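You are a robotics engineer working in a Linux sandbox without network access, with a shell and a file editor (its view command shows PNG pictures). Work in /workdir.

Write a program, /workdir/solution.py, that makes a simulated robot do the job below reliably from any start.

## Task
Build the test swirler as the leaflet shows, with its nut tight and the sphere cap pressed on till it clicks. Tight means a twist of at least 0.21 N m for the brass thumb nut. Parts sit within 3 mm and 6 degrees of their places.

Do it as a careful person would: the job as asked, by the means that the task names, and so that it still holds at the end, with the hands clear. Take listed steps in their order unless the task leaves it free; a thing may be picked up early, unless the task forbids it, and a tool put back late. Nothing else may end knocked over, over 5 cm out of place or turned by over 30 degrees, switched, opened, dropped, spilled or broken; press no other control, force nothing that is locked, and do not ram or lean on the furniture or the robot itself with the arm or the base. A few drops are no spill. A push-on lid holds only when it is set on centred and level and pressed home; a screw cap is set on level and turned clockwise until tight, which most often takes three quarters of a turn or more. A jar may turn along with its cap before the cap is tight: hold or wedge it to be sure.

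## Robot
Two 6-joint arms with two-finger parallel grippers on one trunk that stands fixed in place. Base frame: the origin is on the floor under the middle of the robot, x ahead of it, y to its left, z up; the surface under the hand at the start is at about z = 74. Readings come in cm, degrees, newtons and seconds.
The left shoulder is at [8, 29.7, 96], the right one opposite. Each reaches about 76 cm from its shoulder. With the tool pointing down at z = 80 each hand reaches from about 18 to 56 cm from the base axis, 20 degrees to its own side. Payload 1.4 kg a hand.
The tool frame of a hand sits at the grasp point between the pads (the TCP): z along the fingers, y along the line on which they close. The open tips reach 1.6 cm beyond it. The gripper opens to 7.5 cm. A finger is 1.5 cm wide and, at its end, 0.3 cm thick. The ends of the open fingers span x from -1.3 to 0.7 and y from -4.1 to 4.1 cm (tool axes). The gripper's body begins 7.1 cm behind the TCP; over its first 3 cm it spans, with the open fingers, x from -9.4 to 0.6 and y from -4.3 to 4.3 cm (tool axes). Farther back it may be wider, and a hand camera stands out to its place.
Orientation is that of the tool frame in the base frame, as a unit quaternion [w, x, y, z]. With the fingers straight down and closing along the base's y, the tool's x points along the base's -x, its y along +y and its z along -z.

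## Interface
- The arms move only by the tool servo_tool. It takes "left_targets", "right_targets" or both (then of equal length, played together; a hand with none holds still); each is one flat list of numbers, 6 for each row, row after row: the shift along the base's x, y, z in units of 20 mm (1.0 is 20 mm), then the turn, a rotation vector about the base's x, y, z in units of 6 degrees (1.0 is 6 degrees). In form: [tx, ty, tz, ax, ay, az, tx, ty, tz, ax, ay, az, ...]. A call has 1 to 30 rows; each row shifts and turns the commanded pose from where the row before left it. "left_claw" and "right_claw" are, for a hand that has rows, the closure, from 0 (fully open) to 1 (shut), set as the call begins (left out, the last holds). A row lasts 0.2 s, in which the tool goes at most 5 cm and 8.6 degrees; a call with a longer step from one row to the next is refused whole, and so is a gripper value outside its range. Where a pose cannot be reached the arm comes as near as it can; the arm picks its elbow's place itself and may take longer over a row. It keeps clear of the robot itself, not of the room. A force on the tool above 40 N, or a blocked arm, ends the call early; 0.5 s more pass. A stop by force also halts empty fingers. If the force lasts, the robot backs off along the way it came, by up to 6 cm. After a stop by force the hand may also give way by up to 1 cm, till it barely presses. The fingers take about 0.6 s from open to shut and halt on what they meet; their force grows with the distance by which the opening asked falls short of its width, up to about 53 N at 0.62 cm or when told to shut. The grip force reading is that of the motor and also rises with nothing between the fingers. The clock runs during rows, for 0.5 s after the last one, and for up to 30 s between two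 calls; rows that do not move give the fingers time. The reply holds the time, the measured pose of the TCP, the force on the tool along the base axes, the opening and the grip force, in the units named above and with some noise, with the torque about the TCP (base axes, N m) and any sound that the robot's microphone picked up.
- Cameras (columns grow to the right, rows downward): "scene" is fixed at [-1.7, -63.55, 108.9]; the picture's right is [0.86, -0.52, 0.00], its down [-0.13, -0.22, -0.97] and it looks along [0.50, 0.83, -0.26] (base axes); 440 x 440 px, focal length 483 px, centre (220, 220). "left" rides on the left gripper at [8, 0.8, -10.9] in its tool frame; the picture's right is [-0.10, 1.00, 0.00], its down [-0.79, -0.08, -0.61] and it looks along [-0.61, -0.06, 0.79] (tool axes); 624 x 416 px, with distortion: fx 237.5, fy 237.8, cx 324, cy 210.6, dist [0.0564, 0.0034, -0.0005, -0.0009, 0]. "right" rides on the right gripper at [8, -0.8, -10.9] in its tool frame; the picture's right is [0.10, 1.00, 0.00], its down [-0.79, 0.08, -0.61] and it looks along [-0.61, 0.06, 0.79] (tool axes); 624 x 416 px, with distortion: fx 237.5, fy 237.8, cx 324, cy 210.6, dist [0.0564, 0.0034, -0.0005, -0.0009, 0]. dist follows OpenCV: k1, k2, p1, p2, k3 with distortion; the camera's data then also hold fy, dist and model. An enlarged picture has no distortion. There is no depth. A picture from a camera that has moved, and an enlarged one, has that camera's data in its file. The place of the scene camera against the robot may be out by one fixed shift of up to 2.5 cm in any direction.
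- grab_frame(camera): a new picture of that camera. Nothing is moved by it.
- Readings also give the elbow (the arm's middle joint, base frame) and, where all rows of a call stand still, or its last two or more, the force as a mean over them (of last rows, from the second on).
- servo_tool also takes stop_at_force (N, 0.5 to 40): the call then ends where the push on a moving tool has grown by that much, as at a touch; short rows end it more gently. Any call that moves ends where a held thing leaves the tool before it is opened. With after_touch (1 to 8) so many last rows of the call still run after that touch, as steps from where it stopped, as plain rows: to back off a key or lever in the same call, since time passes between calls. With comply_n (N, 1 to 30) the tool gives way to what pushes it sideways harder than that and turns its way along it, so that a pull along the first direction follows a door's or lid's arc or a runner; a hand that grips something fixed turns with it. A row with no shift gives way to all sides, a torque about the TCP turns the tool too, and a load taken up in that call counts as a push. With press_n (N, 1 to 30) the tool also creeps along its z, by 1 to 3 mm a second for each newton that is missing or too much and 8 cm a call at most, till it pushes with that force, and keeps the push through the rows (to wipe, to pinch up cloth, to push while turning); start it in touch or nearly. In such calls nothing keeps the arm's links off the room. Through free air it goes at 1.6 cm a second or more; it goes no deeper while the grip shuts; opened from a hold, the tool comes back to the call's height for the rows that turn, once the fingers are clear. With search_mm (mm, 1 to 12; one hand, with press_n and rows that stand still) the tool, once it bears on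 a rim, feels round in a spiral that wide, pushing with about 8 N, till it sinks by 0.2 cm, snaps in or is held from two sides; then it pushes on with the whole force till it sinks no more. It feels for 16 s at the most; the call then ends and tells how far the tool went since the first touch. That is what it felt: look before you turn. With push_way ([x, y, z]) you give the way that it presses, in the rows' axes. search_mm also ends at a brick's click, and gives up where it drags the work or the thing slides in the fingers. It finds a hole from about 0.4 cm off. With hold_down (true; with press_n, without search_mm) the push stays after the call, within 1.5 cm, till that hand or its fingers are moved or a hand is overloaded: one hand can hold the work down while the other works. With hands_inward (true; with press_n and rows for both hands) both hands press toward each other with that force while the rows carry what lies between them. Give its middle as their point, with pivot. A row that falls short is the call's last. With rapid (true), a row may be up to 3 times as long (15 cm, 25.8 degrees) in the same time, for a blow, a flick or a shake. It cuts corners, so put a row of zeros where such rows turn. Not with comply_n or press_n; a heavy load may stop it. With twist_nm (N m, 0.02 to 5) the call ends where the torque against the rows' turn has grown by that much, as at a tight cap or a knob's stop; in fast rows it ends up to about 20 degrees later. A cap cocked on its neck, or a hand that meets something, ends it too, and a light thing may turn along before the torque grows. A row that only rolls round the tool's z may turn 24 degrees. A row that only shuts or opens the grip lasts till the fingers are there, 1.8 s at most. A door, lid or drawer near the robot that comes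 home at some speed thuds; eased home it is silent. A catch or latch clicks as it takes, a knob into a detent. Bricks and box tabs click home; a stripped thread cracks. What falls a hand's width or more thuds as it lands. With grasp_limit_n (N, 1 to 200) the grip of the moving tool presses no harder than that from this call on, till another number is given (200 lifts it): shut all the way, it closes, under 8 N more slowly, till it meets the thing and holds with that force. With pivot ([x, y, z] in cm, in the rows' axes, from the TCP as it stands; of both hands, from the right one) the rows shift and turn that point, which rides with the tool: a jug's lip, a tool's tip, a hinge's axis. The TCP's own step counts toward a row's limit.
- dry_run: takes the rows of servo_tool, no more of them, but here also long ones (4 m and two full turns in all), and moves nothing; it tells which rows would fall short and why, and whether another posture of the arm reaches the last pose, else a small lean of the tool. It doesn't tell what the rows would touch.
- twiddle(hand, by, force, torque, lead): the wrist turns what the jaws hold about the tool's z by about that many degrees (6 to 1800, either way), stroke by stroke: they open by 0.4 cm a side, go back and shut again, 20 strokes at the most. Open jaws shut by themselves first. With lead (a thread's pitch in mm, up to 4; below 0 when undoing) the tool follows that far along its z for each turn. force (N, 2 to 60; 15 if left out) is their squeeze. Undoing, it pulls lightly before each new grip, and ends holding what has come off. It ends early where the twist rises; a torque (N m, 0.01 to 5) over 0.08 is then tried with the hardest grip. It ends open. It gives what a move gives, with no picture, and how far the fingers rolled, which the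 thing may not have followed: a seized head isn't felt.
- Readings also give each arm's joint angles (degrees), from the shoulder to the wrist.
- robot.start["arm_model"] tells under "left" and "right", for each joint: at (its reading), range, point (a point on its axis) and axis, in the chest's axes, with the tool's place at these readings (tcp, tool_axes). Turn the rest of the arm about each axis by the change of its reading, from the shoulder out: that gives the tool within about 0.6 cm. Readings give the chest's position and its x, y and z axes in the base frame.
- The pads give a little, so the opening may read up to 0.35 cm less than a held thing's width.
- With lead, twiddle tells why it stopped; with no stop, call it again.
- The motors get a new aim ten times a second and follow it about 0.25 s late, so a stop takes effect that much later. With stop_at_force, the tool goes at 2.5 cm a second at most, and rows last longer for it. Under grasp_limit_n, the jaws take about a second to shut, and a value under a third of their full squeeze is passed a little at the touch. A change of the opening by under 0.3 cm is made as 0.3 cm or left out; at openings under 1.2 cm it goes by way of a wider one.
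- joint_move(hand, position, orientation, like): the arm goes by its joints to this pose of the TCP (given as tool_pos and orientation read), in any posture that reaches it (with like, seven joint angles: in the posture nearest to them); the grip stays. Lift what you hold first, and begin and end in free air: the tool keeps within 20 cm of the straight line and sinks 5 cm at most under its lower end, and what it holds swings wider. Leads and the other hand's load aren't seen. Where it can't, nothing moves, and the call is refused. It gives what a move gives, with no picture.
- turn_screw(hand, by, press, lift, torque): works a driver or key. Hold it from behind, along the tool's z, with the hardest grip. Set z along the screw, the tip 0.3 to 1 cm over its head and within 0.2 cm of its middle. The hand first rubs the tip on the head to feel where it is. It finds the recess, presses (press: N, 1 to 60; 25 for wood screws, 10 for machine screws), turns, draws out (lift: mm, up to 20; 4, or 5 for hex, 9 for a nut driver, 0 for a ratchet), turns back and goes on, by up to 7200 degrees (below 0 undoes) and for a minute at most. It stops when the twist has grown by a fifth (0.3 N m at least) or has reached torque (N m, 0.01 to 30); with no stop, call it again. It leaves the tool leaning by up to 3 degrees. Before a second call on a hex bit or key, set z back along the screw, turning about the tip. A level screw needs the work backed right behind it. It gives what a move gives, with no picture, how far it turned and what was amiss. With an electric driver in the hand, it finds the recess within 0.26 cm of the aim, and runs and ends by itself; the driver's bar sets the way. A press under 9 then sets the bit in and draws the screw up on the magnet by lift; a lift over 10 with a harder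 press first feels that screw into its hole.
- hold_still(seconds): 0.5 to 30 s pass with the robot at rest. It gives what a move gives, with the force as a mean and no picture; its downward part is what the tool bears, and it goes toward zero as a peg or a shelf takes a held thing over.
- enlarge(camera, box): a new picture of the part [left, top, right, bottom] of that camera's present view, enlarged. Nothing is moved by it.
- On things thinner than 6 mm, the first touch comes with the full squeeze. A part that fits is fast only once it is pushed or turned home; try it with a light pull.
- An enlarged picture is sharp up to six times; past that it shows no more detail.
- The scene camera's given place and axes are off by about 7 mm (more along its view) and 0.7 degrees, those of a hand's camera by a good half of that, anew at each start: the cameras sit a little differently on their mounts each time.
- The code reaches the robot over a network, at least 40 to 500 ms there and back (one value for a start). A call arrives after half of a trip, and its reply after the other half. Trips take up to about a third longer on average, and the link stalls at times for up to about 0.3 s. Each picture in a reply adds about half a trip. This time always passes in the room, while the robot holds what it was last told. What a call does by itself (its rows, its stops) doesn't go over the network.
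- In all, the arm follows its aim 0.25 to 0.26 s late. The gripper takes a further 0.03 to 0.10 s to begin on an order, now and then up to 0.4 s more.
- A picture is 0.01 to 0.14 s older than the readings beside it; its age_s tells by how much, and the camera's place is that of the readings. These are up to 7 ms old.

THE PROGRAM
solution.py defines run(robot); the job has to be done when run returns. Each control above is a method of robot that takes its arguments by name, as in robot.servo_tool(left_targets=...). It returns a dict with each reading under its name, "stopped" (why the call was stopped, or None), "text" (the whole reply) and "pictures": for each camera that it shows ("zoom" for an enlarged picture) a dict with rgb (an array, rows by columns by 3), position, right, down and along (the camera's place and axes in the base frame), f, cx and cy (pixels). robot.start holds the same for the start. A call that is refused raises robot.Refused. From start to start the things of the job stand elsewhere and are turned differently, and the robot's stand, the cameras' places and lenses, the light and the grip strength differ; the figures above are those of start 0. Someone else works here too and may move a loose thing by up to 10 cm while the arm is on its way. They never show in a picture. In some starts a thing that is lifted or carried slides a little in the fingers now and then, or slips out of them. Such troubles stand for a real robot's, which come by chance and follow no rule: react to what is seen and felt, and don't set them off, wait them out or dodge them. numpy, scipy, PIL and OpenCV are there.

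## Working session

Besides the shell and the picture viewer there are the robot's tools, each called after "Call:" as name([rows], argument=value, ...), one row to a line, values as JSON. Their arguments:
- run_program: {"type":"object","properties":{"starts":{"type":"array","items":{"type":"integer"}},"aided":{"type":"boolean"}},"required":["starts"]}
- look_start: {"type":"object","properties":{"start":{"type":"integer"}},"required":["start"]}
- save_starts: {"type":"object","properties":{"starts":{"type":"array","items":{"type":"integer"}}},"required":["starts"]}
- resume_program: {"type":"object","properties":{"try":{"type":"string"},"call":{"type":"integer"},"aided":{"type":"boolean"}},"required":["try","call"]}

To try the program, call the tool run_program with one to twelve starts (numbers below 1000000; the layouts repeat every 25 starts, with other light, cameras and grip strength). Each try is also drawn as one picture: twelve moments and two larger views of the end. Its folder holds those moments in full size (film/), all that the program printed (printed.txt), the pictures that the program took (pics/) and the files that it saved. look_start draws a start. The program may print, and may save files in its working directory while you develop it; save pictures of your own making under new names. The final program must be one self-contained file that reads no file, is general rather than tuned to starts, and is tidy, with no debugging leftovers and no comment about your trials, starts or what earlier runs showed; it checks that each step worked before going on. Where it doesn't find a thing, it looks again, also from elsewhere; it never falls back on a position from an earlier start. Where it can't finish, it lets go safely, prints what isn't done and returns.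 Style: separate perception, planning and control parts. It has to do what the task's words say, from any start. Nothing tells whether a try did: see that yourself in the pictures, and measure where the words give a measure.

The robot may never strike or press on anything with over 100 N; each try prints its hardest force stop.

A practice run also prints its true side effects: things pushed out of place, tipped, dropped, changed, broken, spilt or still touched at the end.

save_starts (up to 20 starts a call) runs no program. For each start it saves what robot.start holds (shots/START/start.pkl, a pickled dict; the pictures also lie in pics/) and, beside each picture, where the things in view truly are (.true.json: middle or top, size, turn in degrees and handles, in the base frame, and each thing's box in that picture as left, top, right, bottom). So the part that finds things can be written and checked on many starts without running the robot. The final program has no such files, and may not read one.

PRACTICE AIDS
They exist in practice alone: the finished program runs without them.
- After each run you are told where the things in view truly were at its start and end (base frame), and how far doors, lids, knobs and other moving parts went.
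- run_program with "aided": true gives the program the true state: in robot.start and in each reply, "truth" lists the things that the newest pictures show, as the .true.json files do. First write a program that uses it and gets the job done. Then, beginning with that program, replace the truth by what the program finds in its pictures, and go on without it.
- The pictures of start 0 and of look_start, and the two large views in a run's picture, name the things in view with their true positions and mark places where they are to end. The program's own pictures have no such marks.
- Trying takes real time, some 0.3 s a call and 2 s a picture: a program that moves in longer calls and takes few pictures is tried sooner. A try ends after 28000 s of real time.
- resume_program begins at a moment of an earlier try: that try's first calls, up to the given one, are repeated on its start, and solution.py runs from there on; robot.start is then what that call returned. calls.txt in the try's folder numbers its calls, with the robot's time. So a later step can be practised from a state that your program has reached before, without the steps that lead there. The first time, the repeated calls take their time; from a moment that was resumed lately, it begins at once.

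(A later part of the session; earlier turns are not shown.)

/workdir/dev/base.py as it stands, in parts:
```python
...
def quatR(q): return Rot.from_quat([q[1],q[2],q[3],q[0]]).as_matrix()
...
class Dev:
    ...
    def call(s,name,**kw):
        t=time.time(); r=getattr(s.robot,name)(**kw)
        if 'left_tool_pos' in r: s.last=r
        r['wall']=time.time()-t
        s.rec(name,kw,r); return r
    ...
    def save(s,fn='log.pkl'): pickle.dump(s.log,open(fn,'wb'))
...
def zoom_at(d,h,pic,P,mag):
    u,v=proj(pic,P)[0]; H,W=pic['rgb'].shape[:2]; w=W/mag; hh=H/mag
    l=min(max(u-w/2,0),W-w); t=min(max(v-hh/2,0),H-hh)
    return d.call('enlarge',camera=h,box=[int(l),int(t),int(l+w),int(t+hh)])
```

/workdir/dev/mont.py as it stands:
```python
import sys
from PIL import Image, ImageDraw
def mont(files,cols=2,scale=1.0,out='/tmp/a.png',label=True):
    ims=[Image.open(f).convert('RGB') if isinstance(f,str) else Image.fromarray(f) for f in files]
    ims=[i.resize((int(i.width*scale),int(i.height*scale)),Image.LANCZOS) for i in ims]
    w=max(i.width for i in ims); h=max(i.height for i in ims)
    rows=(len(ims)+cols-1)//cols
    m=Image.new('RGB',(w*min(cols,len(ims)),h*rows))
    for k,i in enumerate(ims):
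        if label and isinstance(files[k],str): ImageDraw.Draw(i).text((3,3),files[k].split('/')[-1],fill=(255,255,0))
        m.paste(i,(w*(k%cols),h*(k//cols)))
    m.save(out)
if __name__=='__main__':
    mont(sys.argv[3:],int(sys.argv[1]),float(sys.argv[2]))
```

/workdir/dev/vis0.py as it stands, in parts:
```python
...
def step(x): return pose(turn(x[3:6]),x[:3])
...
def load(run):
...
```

Call:
run_program(starts=[0], aided=true)

```text
start 0: the program ran to its end; ended at 106 s after 66 calls; force stops 0; side effects: none; picture: runs/005_start0/film.png
truly, at the start (base frame, cm): swirler back plate middle [44.6, 13.3, 80.8], turned -177.0 degrees; swirler vane middle [39.5, 41.4, 76.5], turned -112.0 degrees; swirler vane middle [36.9, 35.1, 76.5], turned -112.0 degrees; swirler vane middle [43.0, 40.0, 76.5], turned -112.0 degrees; swirler vane middle [40.5, 33.7, 76.5], turned -112.0 degrees; swirler vane middle [46.6, 38.5, 76.5], turned -112.0 degrees; swirler vane middle [44.0, 32.2, 76.5], turned -112.0 degrees; swirler vane middle [50.1, 37.1, 76.5], turned -112.0 degrees; swirler vane middle [47.5, 30.8, 76.5], turned -112.0 degrees; swirler vane middle [53.6, 35.7, 76.5], turned -112.0 degrees; swirler hub middle [61.7, 17.5, 76.7], turned 96.0 degrees; swirler shroud middle [49.9, -5.6, 76.0], turned 76.0 degrees; neck plug middle [34.0, -13.4, 75.1], turned 98.0 degrees; clamp collar middle [49.4, -26.6, 74.4], turned 89.0 degrees; brass thumb nut middle [31.2, 6.3, 74.7], turned -164.0 degrees; sphere cap middle [37.8, -0.4, 75.0], turned 42.0 degrees
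truly, at the end (base frame, cm): swirler back plate middle [52.7, 10.9, 80.8], turned -178.0 degrees; swirler vane middle [39.5, 41.4, 76.5], turned -112.0 degrees; swirler vane middle [36.9, 35.1, 76.5], turned -112.0 degrees; swirler vane middle [40.5, 33.7, 76.5], turned -112.0 degrees; swirler vane middle [46.6, 38.5, 76.5], turned -112.0 degrees; swirler vane middle [44.0, 32.2, 76.5], turned -112.0 degrees; swirler vane middle [50.1, 37.1, 76.5], turned -112.0 degrees; swirler vane middle [47.5, 30.8, 76.5], turned -112.0 degrees; swirler vane middle [53.6, 35.7, 76.5], turned -112.0 degrees; swirler hub middle [61.7, 17.5, 76.7], turned 96.0 degrees; swirler shroud middle [49.9, -5.6, 76.0], turned 76.0 degrees; neck plug middle [34.0, -13.4, 75.1], turned 98.0 degrees; clamp collar middle [49.4, -26.6, 74.4], turned 89.0 degrees; brass thumb nut middle [31.2, 6.3, 74.7], turned -164.0 degrees; sphere cap middle [37.8, -0.4, 75.0], turned 42.0 degrees; rest button middle [39.1, -33.5, 76.3], turned -90.0 degrees
, -0.89, -5.81])) None
off right [49.9 -5.6 78. ] (array([-3.41, -2.75,  1.27]), array([ 0.26, -0.39, -5.7 ])) None
before [46.48, -8.35, 79.26] [0.7, -0.1, 0.3] 7.5 0.0
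off right [49.9 -5.6 78. ] (array([-3.48, -2.79,  1.09]), array([ 0.04, -0.11, -5.7 ])) None
gripped [46.42, -8.39, 79.09] [-0.2, -1.0, -0.2] 0.0 39.7
off right [49.9 -5.6 80. ] (array([-3.56, -2.84,  0.66]), array([-0.26,  0.39, -5.7 ])) None
lifted [46.34, -8.44, 80.66] [-0.3, 1.1, -0.7] 0.0 39.1
off right [45, -15, 92] (array([-3.5 , -2.62,  0.97]), array([-0.22, -0.08, -5.81])) None
off right [45, -15, 92] (array([-3.51, -2.96,  0.99]), array([40.25, -4.33, -3.53])) None
off right [45, -15, 92] (array([-3.44, -2.91,  0.83]), array([39.62, -2.18, -5.61])) None
off right [45, -15, 92] (array([-3.45, -2.98,  0.9 ]), array([39.58,  1.71, -5.89])) None
off right [49.9 -5.6 82. ] (array([-3.54, -2.89,  0.99]), array([40.05,  1.5 , -5.59])) None
off right [49.9 -5.6 78. ] (array([-3.35, -2.85,  1.24]), array([40.16,  1.17, -5.59])) None
off right [49.9 -5.6 78. ] (array([-3.44, -2.95,  1.04]), array([39.91,  1.2 , -5.48])) None
off right [49.9 -5.6 88. ] (array([-3.5 , -2.96,  0.44]), array([39.7 ,  1.75, -5.63])) None
off right [ 34.  -13.4  88. ] (array([-3.26, -2.82,  0.8 ]), array([39.66,  1.49, -5.52])) None
off right [ 34.  -13.4  77.1] (array([-3.34, -2.95,  0.91]), array([39.59,  1.34, -5.52])) None
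before [30.66, -16.35, 78.01] [-0.3, -0.2, 0.4] 7.44 0.0
off right [ 34.  -13.4  77.1] (array([-3.47, -2.92,  0.81]), array([39.8 ,  1.42, -5.52])) None
gripped [30.54, -16.32, 77.91] [-0.2, -0.4, 1.0] 0.0 41.2
off right [ 34.  -13.4  79.1] (array([-3.63, -2.96,  0.7 ]), array([39.63,  1.6 , -5.63])) None
lifted [30.37, -16.36, 79.81] [0.0, 0.1, 0.3] 0.0 41.1
off right [45, -15, 92] (array([-3.81, -2.97,  0.82]), array([39.67,  1.49, -5.63])) None
off right [45, -15, 92] (array([-3.53, -2.96,  1.  ]), array([40.25, -4.27, -3.44])) None
off right [45, -15, 92] (array([-3.41, -2.9 ,  0.78]), array([39.83, -1.71, -5.64])) None
off right [45, -15, 92] (array([-3.43, -3.01,  0.95]), array([39.71,  1.38, -5.63])) None
off right [ 34.  -13.4  81.1] (array([-3.4 , -2.9 ,  0.82]), array([40.07,  1.39, -5.48])) None
off right [ 34.  -13.4  77.1] (array([-3.39, -2.93,  0.97]), array([40.12,  1.28, -5.59])) None
off right [ 34.  -13.4  77.1] (array([-3.48, -3.  ,  0.91]), array([39.82,  1.42, -5.37])) None
off right [ 34.  -13.4  88. ] (array([-3.41, -2.98,  0.76]), array([39.69,  1.75, -5.52])) None
```

```bash
cd /workdir; d=$(ls -d runs/* | tail -1); python3 dev/mont.py 3 1 $(ls $d/pics/*zoom.png)
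```

```text
(no output)
```

View /tmp/a.png

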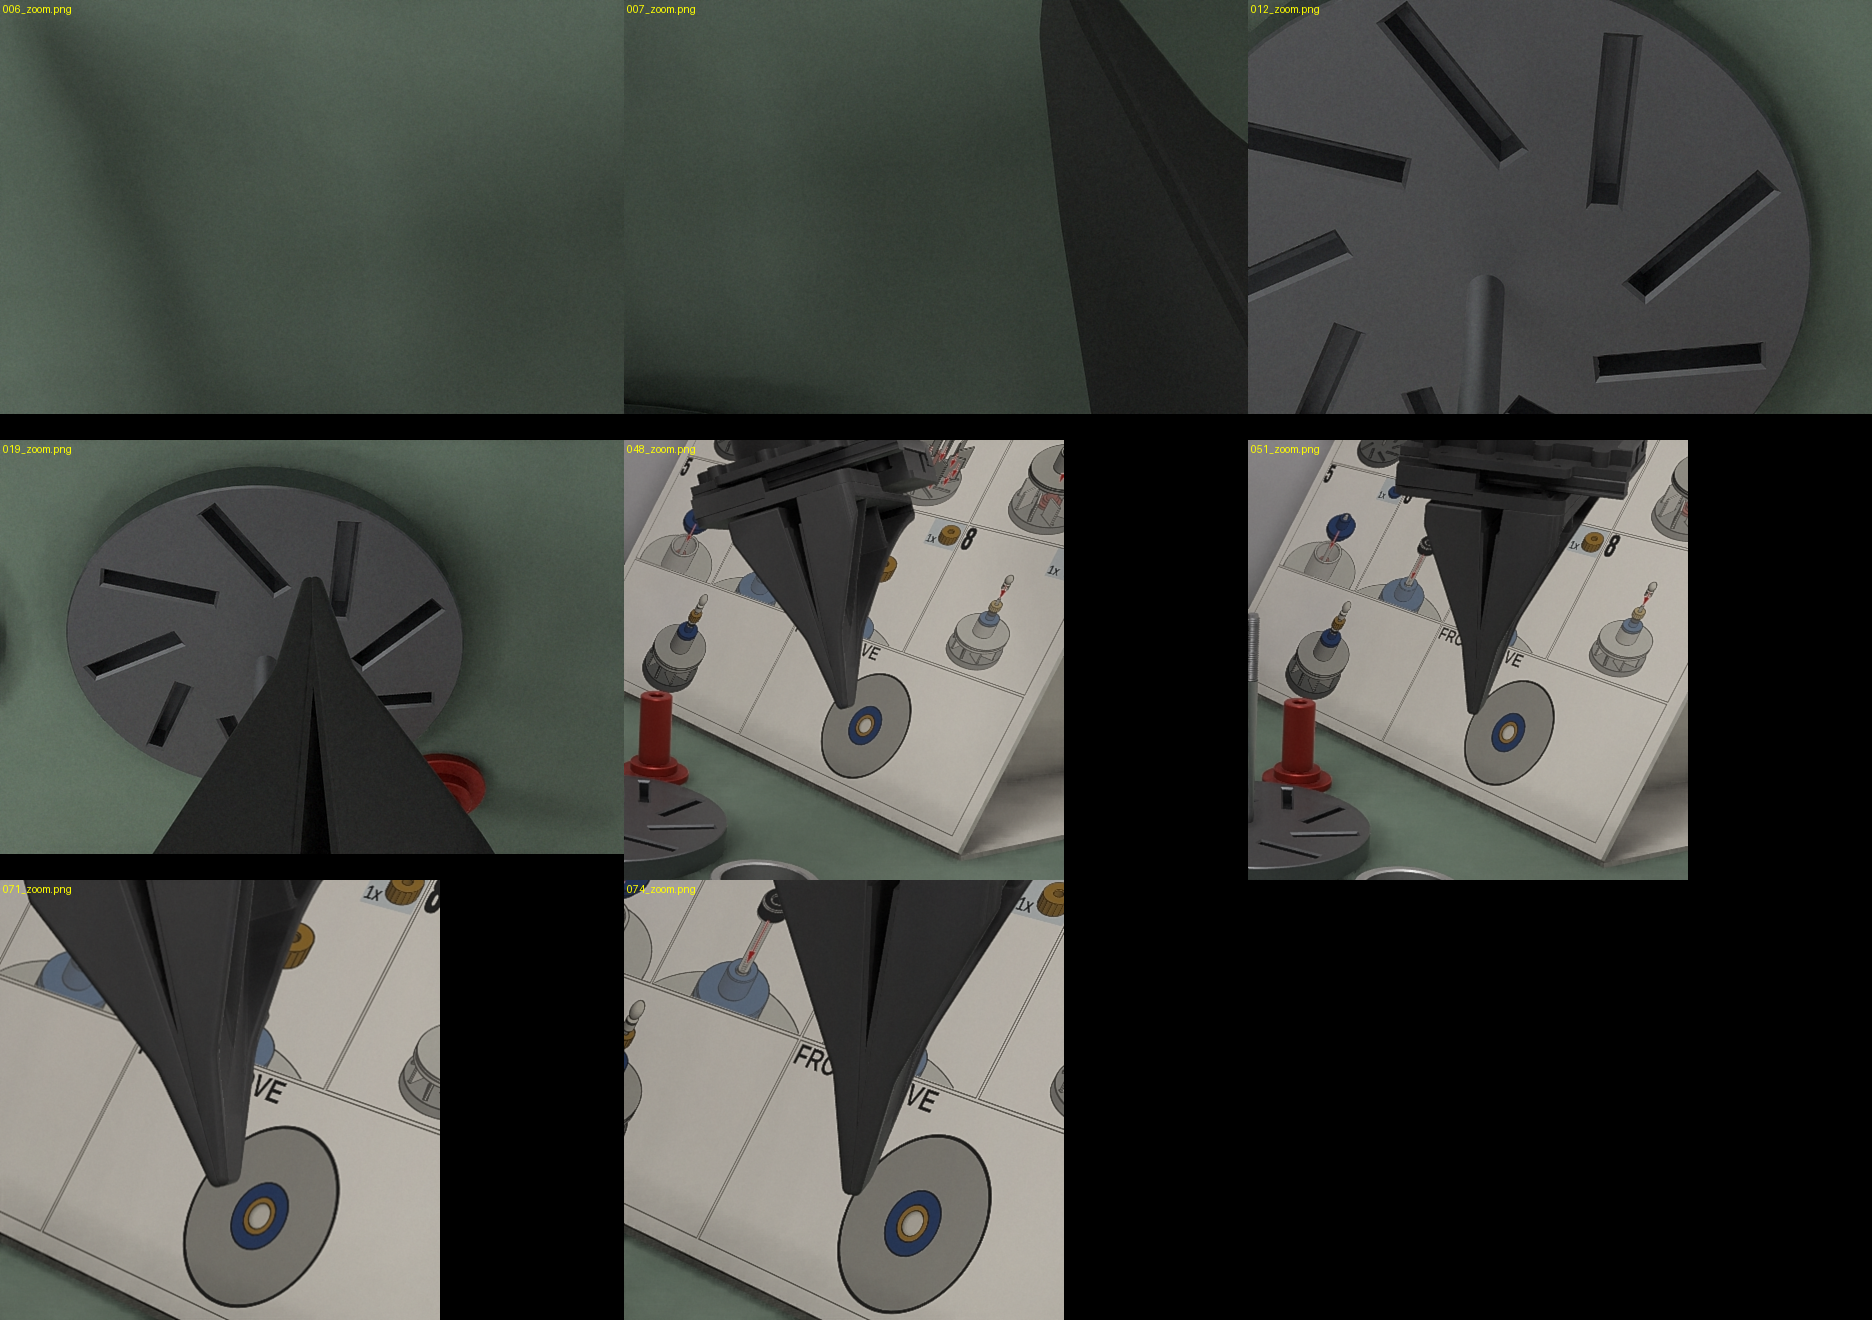

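```bash
cd /workdir; head -14 runs/005_start0/printed.txt | cut -c1-200; python3 - <<'EOF'
import pickle
log=pickle.load(open('runs/005_start0/log.pkl','rb'))
for i,l in enumerate(log[:12]):
    r=l['r']; print(i,l['name'],r.get('clock'),r.get('left_tool_pos'),r.get('left_ft_force'),r['stopped'],[t['centre'] for t in r['truth'] if 'plate' in t['name']])
for l in log:
    t=[x for x in l['r']['text'].split('\n') if not x.startswith(('left_','right_','chest','clock'))]
    if t and l['name']=='servo_tool' and len(t)>1: print(t)
EOF
python3 dev/mont.py 3 1 runs/005_start0/film/00* runs/005_start0/film/01* runs/005_start0/pics/005_left.png
```

```text
before [44.74, 13.2, 84.26] [-1.1, -0.4, 0.6] 7.5 0.1
gripped [44.69, 13.27, 84.22] [0.9, 0.0, -0.7] 0.0 39.8
off left [44.6 13.3 86. ] (array([-0.11,  0.03, -0.39]), array([ 0.11,  0.69, -0.11])) None
lifted [44.49, 13.33, 85.61] [0.7, -0.6, -1.2] 0.0 39.1
[([52.7, 10.9, 80.8], -178.0, 0)]
moved [40.58, 19.24, 85.85] [0.7, -0.4, 0.1] 0.0 39.6
[([52.7, 10.9, 80.8], -178.0, 0)]
down [40.54, 19.29, 84.12] [-0.2, 0.4, 0.9] 0.0 38.9
[([52.7, 10.9, 80.8], -178.0, 0)]
off right [49.9 -5.6 88. ] (array([-3.12, -2.67,  1.44]), array([ 0.57, -0.89, -5.81])) None
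off right [49.9 -5.6 78. ] (array([-3.41, -2.75,  1.27]), array([ 0.26, -0.39, -5.7 ])) None
before [46.48, -8.35, 79.26] [0.7, -0.1, 0.3] 7.5 0.0
off right [49.9 -5.6 78. ] (array([-3.48, -2.79,  1.09]), array([ 0.04, -0.11, -5.7 ])) None
gripped [46.42, -8.39, 79.09] [-0.2, -1.0, -0.2] 0.0 39.7
0 start 0.0 [29.69, 25.86, 96.0] [-0.2, 0.1, 0.1] None [[44.6, 13.3, 80.8]]
1 servo_tool 2.3 [29.68, 25.87, 96.0] [0.3, -0.7, -0.1] None [[44.6, 13.3, 80.8]]
2 servo_tool 4.1 [36.63, 13.44, 92.03] [-2.3, 1.2, -1.5] None [[51.4, 11.3, 80.8]]
3 servo_tool 6.4 [36.66, 13.27, 77.98] [0.5, -0.3, 0.4] None [[52.7, 10.9, 80.8]]
4 grab_frame None None None None [[52.7, 10.9, 80.8]]
5 enlarge None None None None [[52.7, 10.9, 80.8]]
6 enlarge None None None None [[52.7, 10.9, 80.8]]
7 servo_tool 9.8 [36.48, 13.38, 91.73] [-1.0, -0.3, -1.6] None [[52.7, 10.9, 80.8]]
8 servo_tool 11.7 [44.55, 13.26, 91.14] [-1.4, 0.7, -0.6] None [[52.7, 10.9, 80.8]]
9 grab_frame None None None None [[52.7, 10.9, 80.8]]
10 enlarge None None None None [[52.7, 10.9, 80.8]]
11 servo_tool 14.6 [44.75, 13.2, 84.26] [0.0, 0.0, 0.1] None [[52.7, 10.9, 80.8]]
['right hand out of reach, approached as far as the arm can: row 10 (row 10: joint 4 at its end (1 is at the shoulder); short by 1.7 cm and 2.0 degrees)', "right joints allow a turn about the tool's z of: [120.0, -110.0]"]
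['right hand out of reach, approached as far as the arm can: row 4 (row 4: joint 4 at its end (1 is at the shoulder); short by 0.2 cm and 4.0 degrees)', "right joints allow a turn about the tool's z of: [120.0, -120.0]"]
```

View /tmp/a.png

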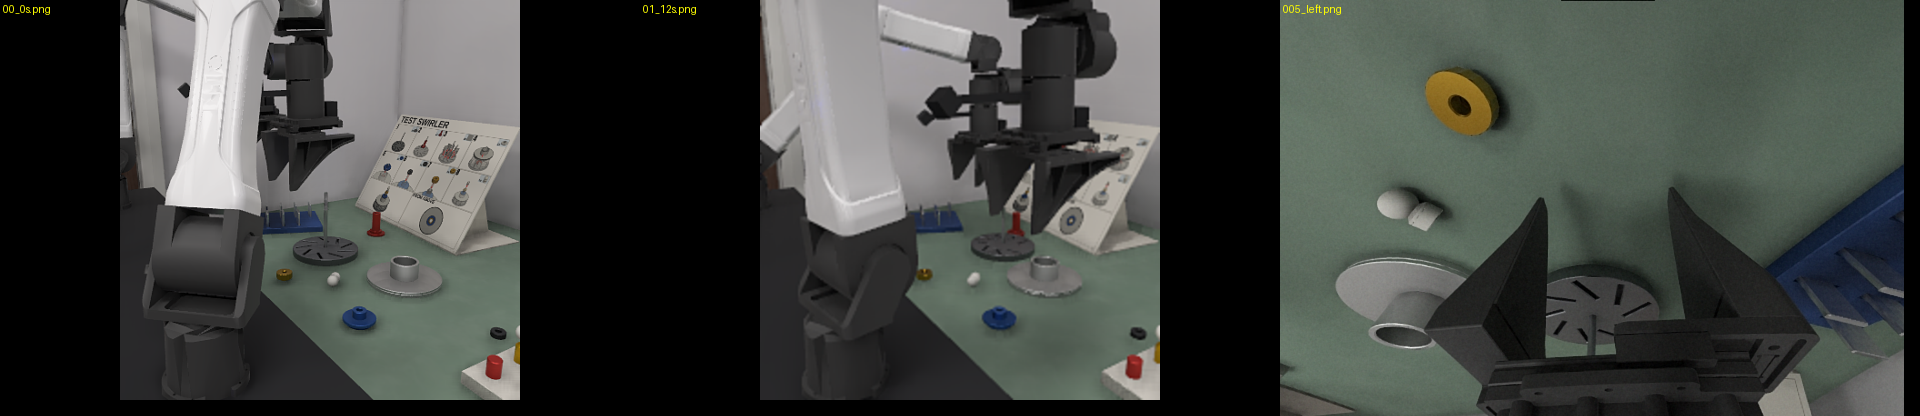

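```bash
cd /workdir
cat > src/a_geom.py <<'EOF'
"""Builds the test swirler with two arms and their hand cameras.

Lengths are in cm and angles in degrees. A pose is a 4 x 4 matrix; a step is a
6-vector, a shift followed by a rotation vector.

Parts of this file: geometry, the robot's build, the kit's shapes, perception,
planning, control, and the job itself.
"""
import itertools

import cv2
import numpy as np
from scipy.optimize import least_squares
from scipy.spatial.transform import Rotation

# =============================================================================
# Geometry
# =============================================================================

inv = np.linalg.inv
norm = np.linalg.norm
UP = np.array([0.0, 0.0, 1.0])


def pose(rotation=None, place=(0, 0, 0)):
    T = np.eye(4)
    T[:3, 3] = place
    if rotation is not None:
        T[:3, :3] = rotation
    return T


def shift(x=0.0, y=0.0, z=0.0):
    return pose(None, (x, y, z))


def turn(x=0.0, y=0.0, z=0.0):
    return pose(cv2.Rodrigues(np.radians([x, y, z], dtype=float))[0])


def from_step(step):
    return shift(*step[:3]) @ turn(*step[3:6])


def to_step(T):
    return np.r_[T[:3, 3], Rotation.from_matrix(T[:3, :3]).as_rotvec(degrees=True)]


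def apply(T, points):
    return np.asarray(points, float) @ T[:3, :3].T + T[:3, 3]


def unit(v):
    return v / (norm(v, axis=-1, keepdims=True) + 1e-12)


def wrap(angle, period=360.0):
    return (angle + period / 2) % period - period / 2


def heading(v):
    return np.degrees(np.arctan2(v[1], v[0]))


def lean(T):
    """Angle between a pose's z axis and the vertical."""
    return np.degrees(np.arccos(np.clip(T[2, 2], -1, 1)))


def difference(A, B):
    """Shift and turn, in the base axes, that take pose A to pose B."""
    return np.r_[B[:3, 3] - A[:3, 3], to_step(B @ inv(A))[3:]]


def moved(T, step):
    """Pose T shifted and turned about its own origin, in the base axes."""
    return pose(turn(*step[3:6])[:3, :3] @ T[:3, :3], T[:3, 3] + step[:3])


def between(A, B, share):
    return moved(A, difference(A, B) * share)


EOF
cat > src/b_kin.py <<'EOF'
# =============================================================================
# The robot's build
# =============================================================================

HANDS = ('left', 'right')
POINTING_DOWN = pose(np.diag([-1.0, 1.0, -1.0]))


class Chain:
    """Forward and inverse kinematics of one arm, from the model that the robot gives."""

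    def __init__(self, model, chest):
        real = [i for i, axis in enumerate(model['axis']) if norm(axis) > 0.5]
        self.at = np.array(model['at'])[real]
        self.limits = np.array(model['range'])[real]
        self.points = np.array(model['point'])[real] + chest
        self.axes = unit(np.array(model['axis'])[real])
        u, _, v = np.linalg.svd(np.array(model['tool_axes']).T)
        self.tool = pose(u @ v, np.array(model['tcp']) + chest)
        base, shoulder, elbow, bend, side, roll = self.points
        wrist = roll + self.axes[5] * np.dot(side - roll, self.axes[5])
        self.base = base[:2]
        self.wrist = apply(inv(self.tool), wrist)
        self.shoulder = np.array([norm((shoulder - base)[:2]), shoulder[2]])
        self.links = norm(elbow - shoulder), norm(bend - elbow), norm(wrist - bend)
        across = np.cross(UP, unit((wrist - base) * [1, 1, 0]))
        natural = [UP, across, across, across,
                   np.cross(unit(wrist - bend), across), self.tool[:3, 2]]
        self.signs = np.sign([np.dot(a, b) for a, b in zip(self.axes, natural)])
        self.zero = self.at - self.signs * self._angles(self.tool[None])[0]

    def _angles(self, tools):
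        """Joint angles in a plain geometric convention; NaN beyond reach."""
        x, z = tools[:, :3, 0], tools[:, :3, 2]
        wrist = tools[:, :3, :3] @ self.wrist + tools[:, :3, 3]
        flat = wrist[:, :2] - self.base
        swing = np.arctan2(flat[:, 1], flat[:, 0])
        out = np.stack([np.cos(swing), np.sin(swing), 0 * swing], 1)
        across = np.cross(UP, out)
        sideways = np.arcsin(np.clip((z * across).sum(1), -1, 1))
        pitch = np.arctan2((z * out).sum(1), z[:, 2]) % (2 * np.pi)
        upper, fore, last = self.links
        r = norm(flat, axis=1) - self.shoulder[0] - last * np.sin(pitch)
        h = wrist[:, 2] - self.shoulder[1] - last * np.cos(pitch)
        cosine = (r * r + h * h - upper ** 2 - fore ** 2) / (2 * upper * fore)
        elbow = np.arccos(np.where(abs(cosine) <= 1, cosine, np.nan))
        shoulder = np.arctan2(r, h) - np.arctan2(fore * np.sin(elbow), upper + fore * np.cos(elbow))
        rest = out * np.cos(pitch)[:, None] - UP * np.sin(pitch)[:, None]
        roll = np.arctan2((np.cross(rest, x) * z).sum(1), (rest * x).sum(1))
        return np.degrees(np.stack(
            [swing, shoulder, elbow, pitch - shoulder - elbow, sideways, roll], 1))

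    def joints(self, tools):
        """Joint readings for one tool pose or a stack of them."""
        tools = np.asarray(tools)
        q = self.zero + self.signs * self._angles(tools.reshape(-1, 4, 4))
        return q.reshape(tools.shape[:-2] + (6,))

    def margin(self, q):
        """Degrees left to the nearest joint stop or to a stretched elbow."""
        room = np.minimum(q - self.limits[:, 0], self.limits[:, 1] - q).min(-1)
        bent = (q[..., 2] - self.zero[2]) * self.signs[2] - 20
        return np.nan_to_num(np.minimum(room, bent), nan=-90.0)

    def frames(self, q):
        """How each link has moved from the model's posture."""
        T, frames = np.eye(4), []
        for point, axis, angle in zip(self.points, self.axes, q - self.at):
            R = turn(*(axis * angle))[:3, :3]
            T = T @ pose(R, point - R @ point)
            frames.append(T)
        return frames

    def forward(self, q):
        return self.frames(q)[-1] @ self.tool

    def skeleton(self, q):
        """A point on each joint's axis, and the axes, in the base frame."""
        frames = self.frames(q)
        return (np.array([apply(T, p) for T, p in zip(frames, self.points)]),
                np.array([T[:3, :3] @ a for T, a in zip(frames, self.axes)]))


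EOF
cat > dev/build.sh <<'EOF'
#!/bin/bash
cd /workdir; cat src/[a-z]_*.py > dev/lib.py
EOF
chmod +x dev/build.sh; dev/build.sh
cat > /tmp/r.py <<'EOF'
import sys; sys.path.insert(0,'/workdir/dev')
from lib import *
from base import quatR
import pickle
np.set_printoptions(precision=3,suppress=True,linewidth=160)
log=pickle.load(open('/workdir/runs/005_start0/log.pkl','rb'))
s=log[0]['r']
for h in HANDS:
    c=Chain(s['arm_model'][h],np.array(s['chest position'])); print(c.links,c.wrist,c.shoulder,c.signs,c.zero)
    E=[];F=[]
    for l in log:
        r=l['r']
        if h+'_tool_pos' not in r: continue
        T=pose(quatR(r[h+'_orientation']),r[h+'_tool_pos']); q=np.delete(r[h+'_joint angles'],2)
        E.append(c.joints(T)-q); F.append(difference(T,c.forward(q)))
    print(np.nanmean(E,0),np.nanstd(E,0),np.mean(F,0),np.std(F,0))
    pic=s['pictures'][h]; C=pose(np.stack([pic['right'],pic['down'],pic['along']],1),pic['position'])
    print(inv(c.tool)@C)
for k in range(12):
    s=pickle.load(open(f'/workdir/shots/{k}/start.pkl','rb'))
    o=[]
    for h in HANDS:
        c=Chain(s['arm_model'][h],np.array(s['chest position']));pic=s['pictures'][h]; C=pose(np.stack([pic['right'],pic['down'],pic['along']],1),pic['position'])
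        o+=[to_step(inv(c.tool)@C).round(2),pic['f'],pic['cx'],pic['cy'],pic['rgb'].shape[:2]]
    print(*o,pic['dist'][:2])
EOF
python3 /tmp/r.py
```

```text
(np.float64(26.404707913552087), np.float64(25.217688236632636), np.float64(7.396565524953973)) [ -4.395   0.004 -16.632] [ 2.001 95.97 ] [-1.  1.  1.  1.  1. -1.] [ -0.001  -0.006  13.75  -13.75   89.995   0.002]
[ 0.036  0.02  -0.052  0.017 -0.001  0.038] [0.04  0.053 0.056 0.043 0.036 0.039] [-0.018  0.02  -0.017  0.006  0.012 -0.002] [0.021 0.019 0.023 0.037 0.055 0.052]
[[ -0.097  -0.787  -0.609   7.907]
 [  0.995  -0.076  -0.06    0.646]
 [  0.001  -0.612   0.791 -11.   ]
 [  0.      0.      0.      1.   ]]
(np.float64(26.40252639426765), np.float64(25.231016626366838), np.float64(7.399555450995569)) [ -4.403   0.002 -16.63 ] [ 1.996 95.97 ] [ 1.  1.  1.  1. -1.  1.] [ -0.003   0.006  13.756 -13.765  90.004  -0.01 ]
[-0.024 -0.031 -0.051  0.077 -0.001 -0.016] [0.034 0.056 0.094 0.095 0.036 0.045] [-0.007  0.012 -0.036 -0.003  0.005  0.009] [0.024 0.019 0.018 0.036 0.067 0.047]
[[  0.098  -0.787  -0.609   7.939]
 [  0.995   0.078   0.06   -0.827]
 [  0.     -0.612   0.791 -10.968]
 [  0.      0.      0.      1.   ]]
[  7.91   0.65 -11.   -28.39 -31.37  91.73] 237.5 324.0 210.6 (416, 624) [  7.94  -0.83 -10.97 -30.52 -27.7   81.06] 237.5 324.0 210.6 (416, 624) [0.056 0.003]
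[  8.09   0.74 -10.94 -28.38 -31.36  91.82] 237.5 324.0 210.6 (416, 624) [  8.07  -0.82 -10.94 -30.49 -27.72  81.16] 237.5 324.0 210.6 (416, 624) [0.056 0.003]
[  8.11   0.75 -10.9  -28.46 -31.39  91.76] 237.5 324.0 210.6 (416, 624) [  8.06  -0.84 -10.9  -30.57 -27.73  81.08] 237.5 324.0 210.6 (416, 624) [0.056 0.003]
[  7.88   0.79 -10.94 -28.4  -31.41  91.81] 237.5 324.0 210.6 (416, 624) [  7.96  -0.74 -10.94 -30.54 -27.76  81.15] 237.5 324.0 210.6 (416, 624) [0.056 0.003]
[  7.84   0.76 -10.96 -28.39 -31.47  91.74] 237.5 324.0 210.6 (416, 624) [  7.93  -0.75 -10.95 -30.51 -27.81  81.07] 237.5 324.0 210.6 (416, 624) [0.056 0.003]
[  8.1    0.82 -10.94 -28.36 -31.29  91.88] 237.5 324.0 210.6 (416, 624) [  8.06  -0.79 -10.91 -30.49 -27.62  81.23] 237.5 324.0 210.6 (416, 624) [0.056 0.003]
[  7.99   0.75 -10.97 -28.45 -31.4   91.79] 237.5 324.0 210.6 (416, 624) [  7.99  -0.77 -10.94 -30.59 -27.74  81.11] 237.5 324.0 210.6 (416, 624) [0.056 0.003]
[  7.87   0.75 -10.97 -28.37 -31.42  91.79] 237.5 324.0 210.6 (416, 624) [  8.    -0.74 -10.91 -30.49 -27.75  81.12] 237.5 324.0 210.6 (416, 624) [0.056 0.003]
[  8.06   0.82 -10.95 -28.52 -31.31  91.87] 237.5 324.0 210.6 (416, 624) [  8.06  -0.78 -10.95 -30.63 -27.68  81.2 ] 237.5 324.0 210.6 (416, 624) [0.056 0.003]
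[  8.03   0.68 -10.96 -28.42 -31.45  91.74] 237.5 324.0 210.6 (416, 624) [  8.02  -0.85 -10.94 -30.52 -27.82  81.08] 237.5 324.0 210.6 (416, 624) [0.056 0.003]
[  7.96   0.63 -10.95 -28.4  -31.3   91.74] 237.5 324.0 210.6 (416, 624) [  7.92  -0.82 -10.93 -30.54 -27.65  81.09] 237.5 324.0 210.6 (416, 624) [0.056 0.003]
[  7.94   0.84 -10.97 -28.38 -31.33  91.78] 237.5 324.0 210.6 (416, 624) [  8.    -0.76 -10.94 -30.49 -27.67  81.12] 237.5 324.0 210.6 (416, 624) [0.056 0.003]
```

```bash
cd /workdir; cat > dev/base2.py <<'EOF'
from base import Dev, quatR, proj, zoom_at
from lib import *
class Dev2(Dev):
    def __init__(s,robot):
        super().__init__(robot); st=robot.start
        s.ch={h:Chain(st['arm_model'][h],np.array(st['chest position'])) for h in HANDS}
    def T(s,h): p,R=s.pose(h); return pose(R,p)
    def aim(s,h): p,R=s.cmd[h]; return pose(R,p)
    def ok(s,h,T): return s.ch[h].margin(s.ch[h].joints(T))>3
    def path(s,h,Ts,still=1,claw=None,**kw):
        A=s.aim(h); rows=[]
        for T in Ts: rows.append(difference(A,T)/[2,2,2,6,6,6]); A=T
        rows+=[np.zeros(6)]*still; s.cmd[h]=(A[:3,3].copy(),A[:3,:3].copy())
        if claw is not None: kw[h+'_claw']=claw
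        for i in range(0,len(rows),30): r=s.call('servo_tool',**{h+'_targets':[float(x) for x in np.ravel(rows[i:i+30])]},**kw)
        if r['stopped'] or 'short' in r['text']:
            print('stop',r['stopped'],[l for l in r['text'].split('\n') if 'short' in l]); s.cmd[h]=s.pose(h)
        return r
    def jgo(s,h,T,**kw):
        c=s.ch[h]; q0=c.joints(s.aim(h)); q1=c.joints(T); n=1
        while True:
            Ts=[c.forward(q0+(q1-q0)*k/n) for k in range(n+1)]
            D=np.array([difference(a,b) for a,b in zip(Ts,Ts[1:])])
            if norm(D[:,:3],axis=1).max()<3.5 and norm(D[:,3:],axis=1).max()<8: break
            n+=1
        return s.path(h,Ts[1:-1]+[T],**kw)
    def lgo(s,h,T,step=3,**kw):
        A=s.aim(h); d=difference(A,T); n=max(1,int(np.ceil(max(norm(d[:3])/step,norm(d[3:])/8))))
        return s.path(h,[between(A,T,k/n) for k in range(1,n+1)],**kw)
    def truth(s,n):
        return [t for t in s.log[-1]['r']['truth'] if n in t['name']]
    def zoom(s,h,P,mag):
        pic=dict(s.robot.start['pictures'][h])
        if h!='scene':
            C0=pose(np.stack([pic['right'],pic['down'],pic['along']],1),pic['position']); st=s.robot.start
            C=s.T(h)@inv(pose(quatR(st[h+'_orientation']),st[h+'_tool_pos']))@C0
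            pic.update(right=C[:3,0],down=C[:3,1],along=C[:3,2],position=C[:3,3])
        return zoom_at(s,h,pic,P,mag)
def tool(p,yaw=0,tilt=0,side=0): return shift(*p)@turn(z=yaw)@turn(x=side)@turn(y=-tilt)@POINTING_DOWN
EOF
cat > solution.py <<'EOF'
import sys; sys.path.insert(0,'/workdir/dev')
from base2 import *
def run(robot):
    d=Dev2(robot); rng=np.random.default_rng(int(robot.start['left_tool_pos'][0]*100))
    home={'left':tool([27,38,94]),'right':tool([27,-30,94])}
    d.jgo('right',home['right'])
    for h,N in (('left',36),('right',24)):
        n=0
        d.path(h,[],still=4,claw=1 if h=='right' else 0)
        while n<N:
            pl=np.array(d.truth('plate')[0]['centre'])*[1,1,0]+[0,0,75.3]
            p=pl+[*rng.uniform(-22,14,1),*rng.uniform(-22,22,1),0]; p[2]=rng.uniform(82,98)
            b=heading(p[:2]-d.ch[h].base)
            R=turn(z=b)@turn(y=-rng.uniform(-5,45))@turn(x=rng.uniform(-20,20))@turn(z=rng.uniform(-110,110))@POINTING_DOWN
            T=shift(*p)@R; hi=T.copy(); hi[2,3]=max(p[2],92)
            if not(d.ok(h,T) and d.ok(h,hi)) or p[0]>58 or p[1]>38: continue
            cam=apply(T,[8,0,-10.9]); v=apply(inv(T),pl)-[8,0,-10.9]; a=np.degrees(np.arctan2(-v[0],v[2]))
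            if not(8<a<28 and abs(np.degrees(np.arctan2(v[1],v[2])))<25 and norm(v)<36): continue
            box=np.array(list(itertools.product(np.linspace(-10,11,8),np.linspace(-7,7,6),(-7,-12))))
            hand=apply(T,np.r_[box,[[0,y,z] for y in(-4,0,4) for z in(2,-2,-5)],[[-5,y,-3] for y in(-5,0,5)]])
            if hand[hand[:,2]<90].size and norm(hand[hand[:,2]<90][:,:2]-pl[:2],axis=1).min()<4: continue
            if hand[:,0].max()>66 or hand[:,2].min()<80: continue
            d.jgo(h,hi,still=0); d.lgo(h,T,still=2); d.zoom(h,pl,norm(v)/11.5); d.lgo(h,hi,still=0); n+=1
        if h=='left':
            d.jgo(h,home[h])
    d.jgo('right',tool([35,-15,92],0))
    for yaw in (50,-40):
        for c in (1,0):
            d.jgo('right',tool([35,-15,92],yaw),claw=c,still=5); d.zoom('scene',apply(d.T('right'),[-1,0,-7]),2.2); d.zoom('scene',apply(d.T('right'),[-1,0,-1]),6 if c else 5)
    for h in HANDS:
        d.jgo(h,tool([34,22 if h=='left' else -15,88],0))
        for c in (0,.3,.6,.9,1):
            d.path(h,[],claw=c,still=5); d.call('grab_frame',camera=h); d.zoom(h,apply(d.T(h),[0,0,-1]),3.2)
    d.save()
EOF
```

```text
(no output)
```

Call:
run_program(starts=[0,2,8], aided=true)

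```text
start 0: the program ran to its end; ended at 432 s after 289 calls; force stops 0; side effects: none; picture: runs/006_start0/film.png
truly, at the start (base frame, cm): swirler back plate middle [44.6, 13.3, 80.8], turned -177.0 degrees; swirler vane middle [39.5, 41.4, 76.5], turned -112.0 degrees; swirler vane middle [36.9, 35.1, 76.5], turned -112.0 degrees; swirler vane middle [43.0, 40.0, 76.5], turned -112.0 degrees; swirler vane middle [40.5, 33.7, 76.5], turned -112.0 degrees; swirler vane middle [46.6, 38.5, 76.5], turned -112.0 degrees; swirler vane middle [44.0, 32.2, 76.5], turned -112.0 degrees; swirler vane middle [50.1, 37.1, 76.5], turned -112.0 degrees; swirler vane middle [47.5, 30.8, 76.5], turned -112.0 degrees; swirler vane middle [53.6, 35.7, 76.5], turned -112.0 degrees; swirler hub middle [61.7, 17.5, 76.7], turned 96.0 degrees; swirler shroud middle [49.9, -5.6, 76.0], turned 76.0 degrees; neck plug middle [34.0, -13.4, 75.1], turned 98.0 degrees; clamp collar middle [49.4, -26.6, 74.4], turned 89.0 degrees; brass thumb nut middle [31.2, 6.3, 74.7], turned -164.0 degrees; sphere cap middle [37.8, -0.4, 75.0], turned 42.0 degrees
truly, at the end (base frame, cm): swirler back plate middle [44.6, 13.3, 80.8], turned -177.0 degrees; swirler vane middle [39.5, 41.4, 76.5], turned -112.0 degrees; swirler vane middle [36.9, 35.1, 76.5], turned -112.0 degrees; swirler vane middle [43.0, 40.0, 76.5], turned -112.0 degrees; swirler vane middle [40.5, 33.7, 76.5], turned -112.0 degrees; swirler vane middle [46.6, 38.5, 76.5], turned -112.0 degrees; swirler vane middle [44.0, 32.2, 76.5], turned -112.0 degrees; swirler vane middle [50.1, 37.1, 76.5], turned -112.0 degrees; swirler vane middle [47.5, 30.8, 76.5], turned -112.0 degrees; swirler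 vane middle [53.6, 35.7, 76.5], turned -112.0 degrees; swirler hub middle [61.7, 17.5, 76.7], turned 96.0 degrees; swirler shroud middle [49.9, -5.6, 76.0], turned 76.0 degrees; neck plug middle [34.0, -13.4, 75.1], turned 98.0 degrees; clamp collar middle [49.4, -26.6, 74.4], turned 89.0 degrees; brass thumb nut middle [31.2, 6.3, 74.7], turned -164.0 degrees; sphere cap middle [37.8, -0.4, 75.0], turned 42.0 degrees

start 2: the program ran to its end; ended at 375 s after 289 calls; force stops 0; side effects: none; picture: runs/006_start2/film.png
truly, at the start (base frame, cm): swirler back plate middle [45.4, 12.8, 80.8], turned -75.0 degrees; swirler vane middle [33.0, 40.8, 76.5], turned -108.0 degrees; swirler vane middle [30.9, 34.3, 76.5], turned -108.0 degrees; swirler vane middle [36.6, 39.6, 76.5], turned -108.0 degrees; swirler vane middle [34.5, 33.1, 76.5], turned -108.0 degrees; swirler vane middle [40.2, 38.4, 76.5], turned -108.0 degrees; swirler vane middle [38.1, 32.0, 76.5], turned -108.0 degrees; swirler vane middle [43.8, 37.3, 76.5], turned -108.0 degrees; swirler vane middle [41.7, 30.8, 76.5], turned -108.0 degrees; swirler vane middle [47.5, 36.1, 76.5], turned -108.0 degrees; swirler hub middle [60.9, 34.1, 76.7], turned 101.0 degrees; swirler shroud middle [54.5, -10.1, 76.0], turned 24.0 degrees; neck plug middle [30.2, 11.0, 75.1], turned 114.0 degrees; clamp collar middle [28.5, 1.7, 74.4], turned 149.0 degrees; brass thumb nut middle [31.1, -7.2, 74.7], turned -8.0 degrees; sphere cap middle [39.7, -17.3, 75.0], turned 171.0 degrees
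truly, at the end (base frame, cm): swirler back plate middle [45.4, 12.8, 80.8], turned -75.0 degrees; swirler vane middle [33.0, 40.8, 76.5], turned -108.0 degrees; swirler vane middle [30.9, 34.3, 76.5], turned -108.0 degrees; swirler vane middle [36.6, 39.6, 76.5], turned -108.0 degrees; swirler vane middle [34.5, 33.1, 76.5], turned -108.0 degrees; swirler vane middle [40.2, 38.4, 76.5], turned -108.0 degrees; swirler vane middle [38.1, 32.0, 76.5], turned -108.0 degrees; swirler vane middle [43.8, 37.3, 76.5], turned -108.0 degrees; swirler vane middle [41.7, 30.8, 76.5], turned -108.0 degrees; swirler vane middle [47.5, 36.1, 76.5], turned -108.0 degrees; swirler hub middle [60.9, 34.1, 76.7], turned 101.0 degrees; swirler shroud middle [54.5, -10.1, 76.0], turned 24.0 degrees; neck plug middle [30.2, 11.0, 75.1], turned 114.0 degrees; clamp collar middle [28.5, 1.7, 74.4], turned 149.0 degrees; brass thumb nut middle [31.1, -7.2, 74.7], turned -8.0 degrees; sphere cap middle [39.7, -17.3, 75.0], turned 171.0 degrees

start 8: the program ran to its end; ended at 364 s after 289 calls; force stops 0; side effects: none; picture: runs/006_start8/film.png
truly, at the start (base frame, cm): swirler back plate middle [49.9, 7.2, 80.8], turned 87.0 degrees; swirler vane middle [45.6, 31.1, 76.5], turned -95.0 degrees; swirler vane middle [45.1, 24.3, 76.5], turned -95.0 degrees; swirler vane middle [49.4, 30.8, 76.5], turned -95.0 degrees; swirler vane middle [48.9, 24.0, 76.5], turned -95.0 degrees; swirler vane middle [53.2, 30.5, 76.5], turned -95.0 degrees; swirler vane middle [52.6, 23.7, 76.5], turned -95.0 degrees; swirler vane middle [57.0, 30.1, 76.5], turned -95.0 degrees; swirler vane middle [56.4, 23.4, 76.5], turned -95.0 degrees; swirler vane middle [60.8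, 29.8, 76.5], turned -95.0 degrees; swirler hub middle [37.9, 31.3, 76.7], turned 37.0 degrees; swirler shroud middle [39.3, -15.8, 76.0], turned 36.0 degrees; neck plug middle [32.6, 17.8, 75.1], turned 135.0 degrees; clamp collar middle [53.3, -9.5, 74.4], turned 34.0 degrees; brass thumb nut middle [31.1, 7.1, 74.7], turned -154.0 degrees; sphere cap middle [37.2, 2.4, 75.0], turned 76.0 degrees
truly, at the end (base frame, cm): swirler back plate middle [49.9, 7.2, 80.8], turned 87.0 degrees; swirler vane middle [45.6, 31.1, 76.5], turned -95.0 degrees; swirler vane middle [45.1, 24.3, 76.5], turned -95.0 degrees; swirler vane middle [49.4, 30.8, 76.5], turned -95.0 degrees; swirler vane middle [48.9, 24.0, 76.5], turned -95.0 degrees; swirler vane middle [53.2, 30.5, 76.5], turned -95.0 degrees; swirler vane middle [52.6, 23.7, 76.5], turned -95.0 degrees; swirler vane middle [57.0, 30.1, 76.5], turned -95.0 degrees; swirler vane middle [56.4, 23.4, 76.5], turned -95.0 degrees; swirler vane middle [60.8, 29.8, 76.5], turned -95.0 degrees; swirler hub middle [37.9, 31.3, 76.7], turned 37.0 degrees; swirler shroud middle [39.3, -15.8, 76.0], turned 36.0 degrees; neck plug middle [32.6, 17.8, 75.1], turned 135.0 degrees; clamp collar middle [53.3, -9.5, 74.4], turned 34.0 degrees; brass thumb nut middle [31.1, 7.1, 74.7], turned -154.0 degrees; sphere cap middle [37.2, 2.4, 75.0], turned 76.0 degrees
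```

```bash
cd /workdir; ls runs; d=runs/006_start0; python3 dev/mont.py 4 1 $(ls $d/pics/*zoom.png | tail -18 | head -8)
```

```text
002_start0
003_start0
004_start0
005_start0
006_start0
006_start2
006_start8
```

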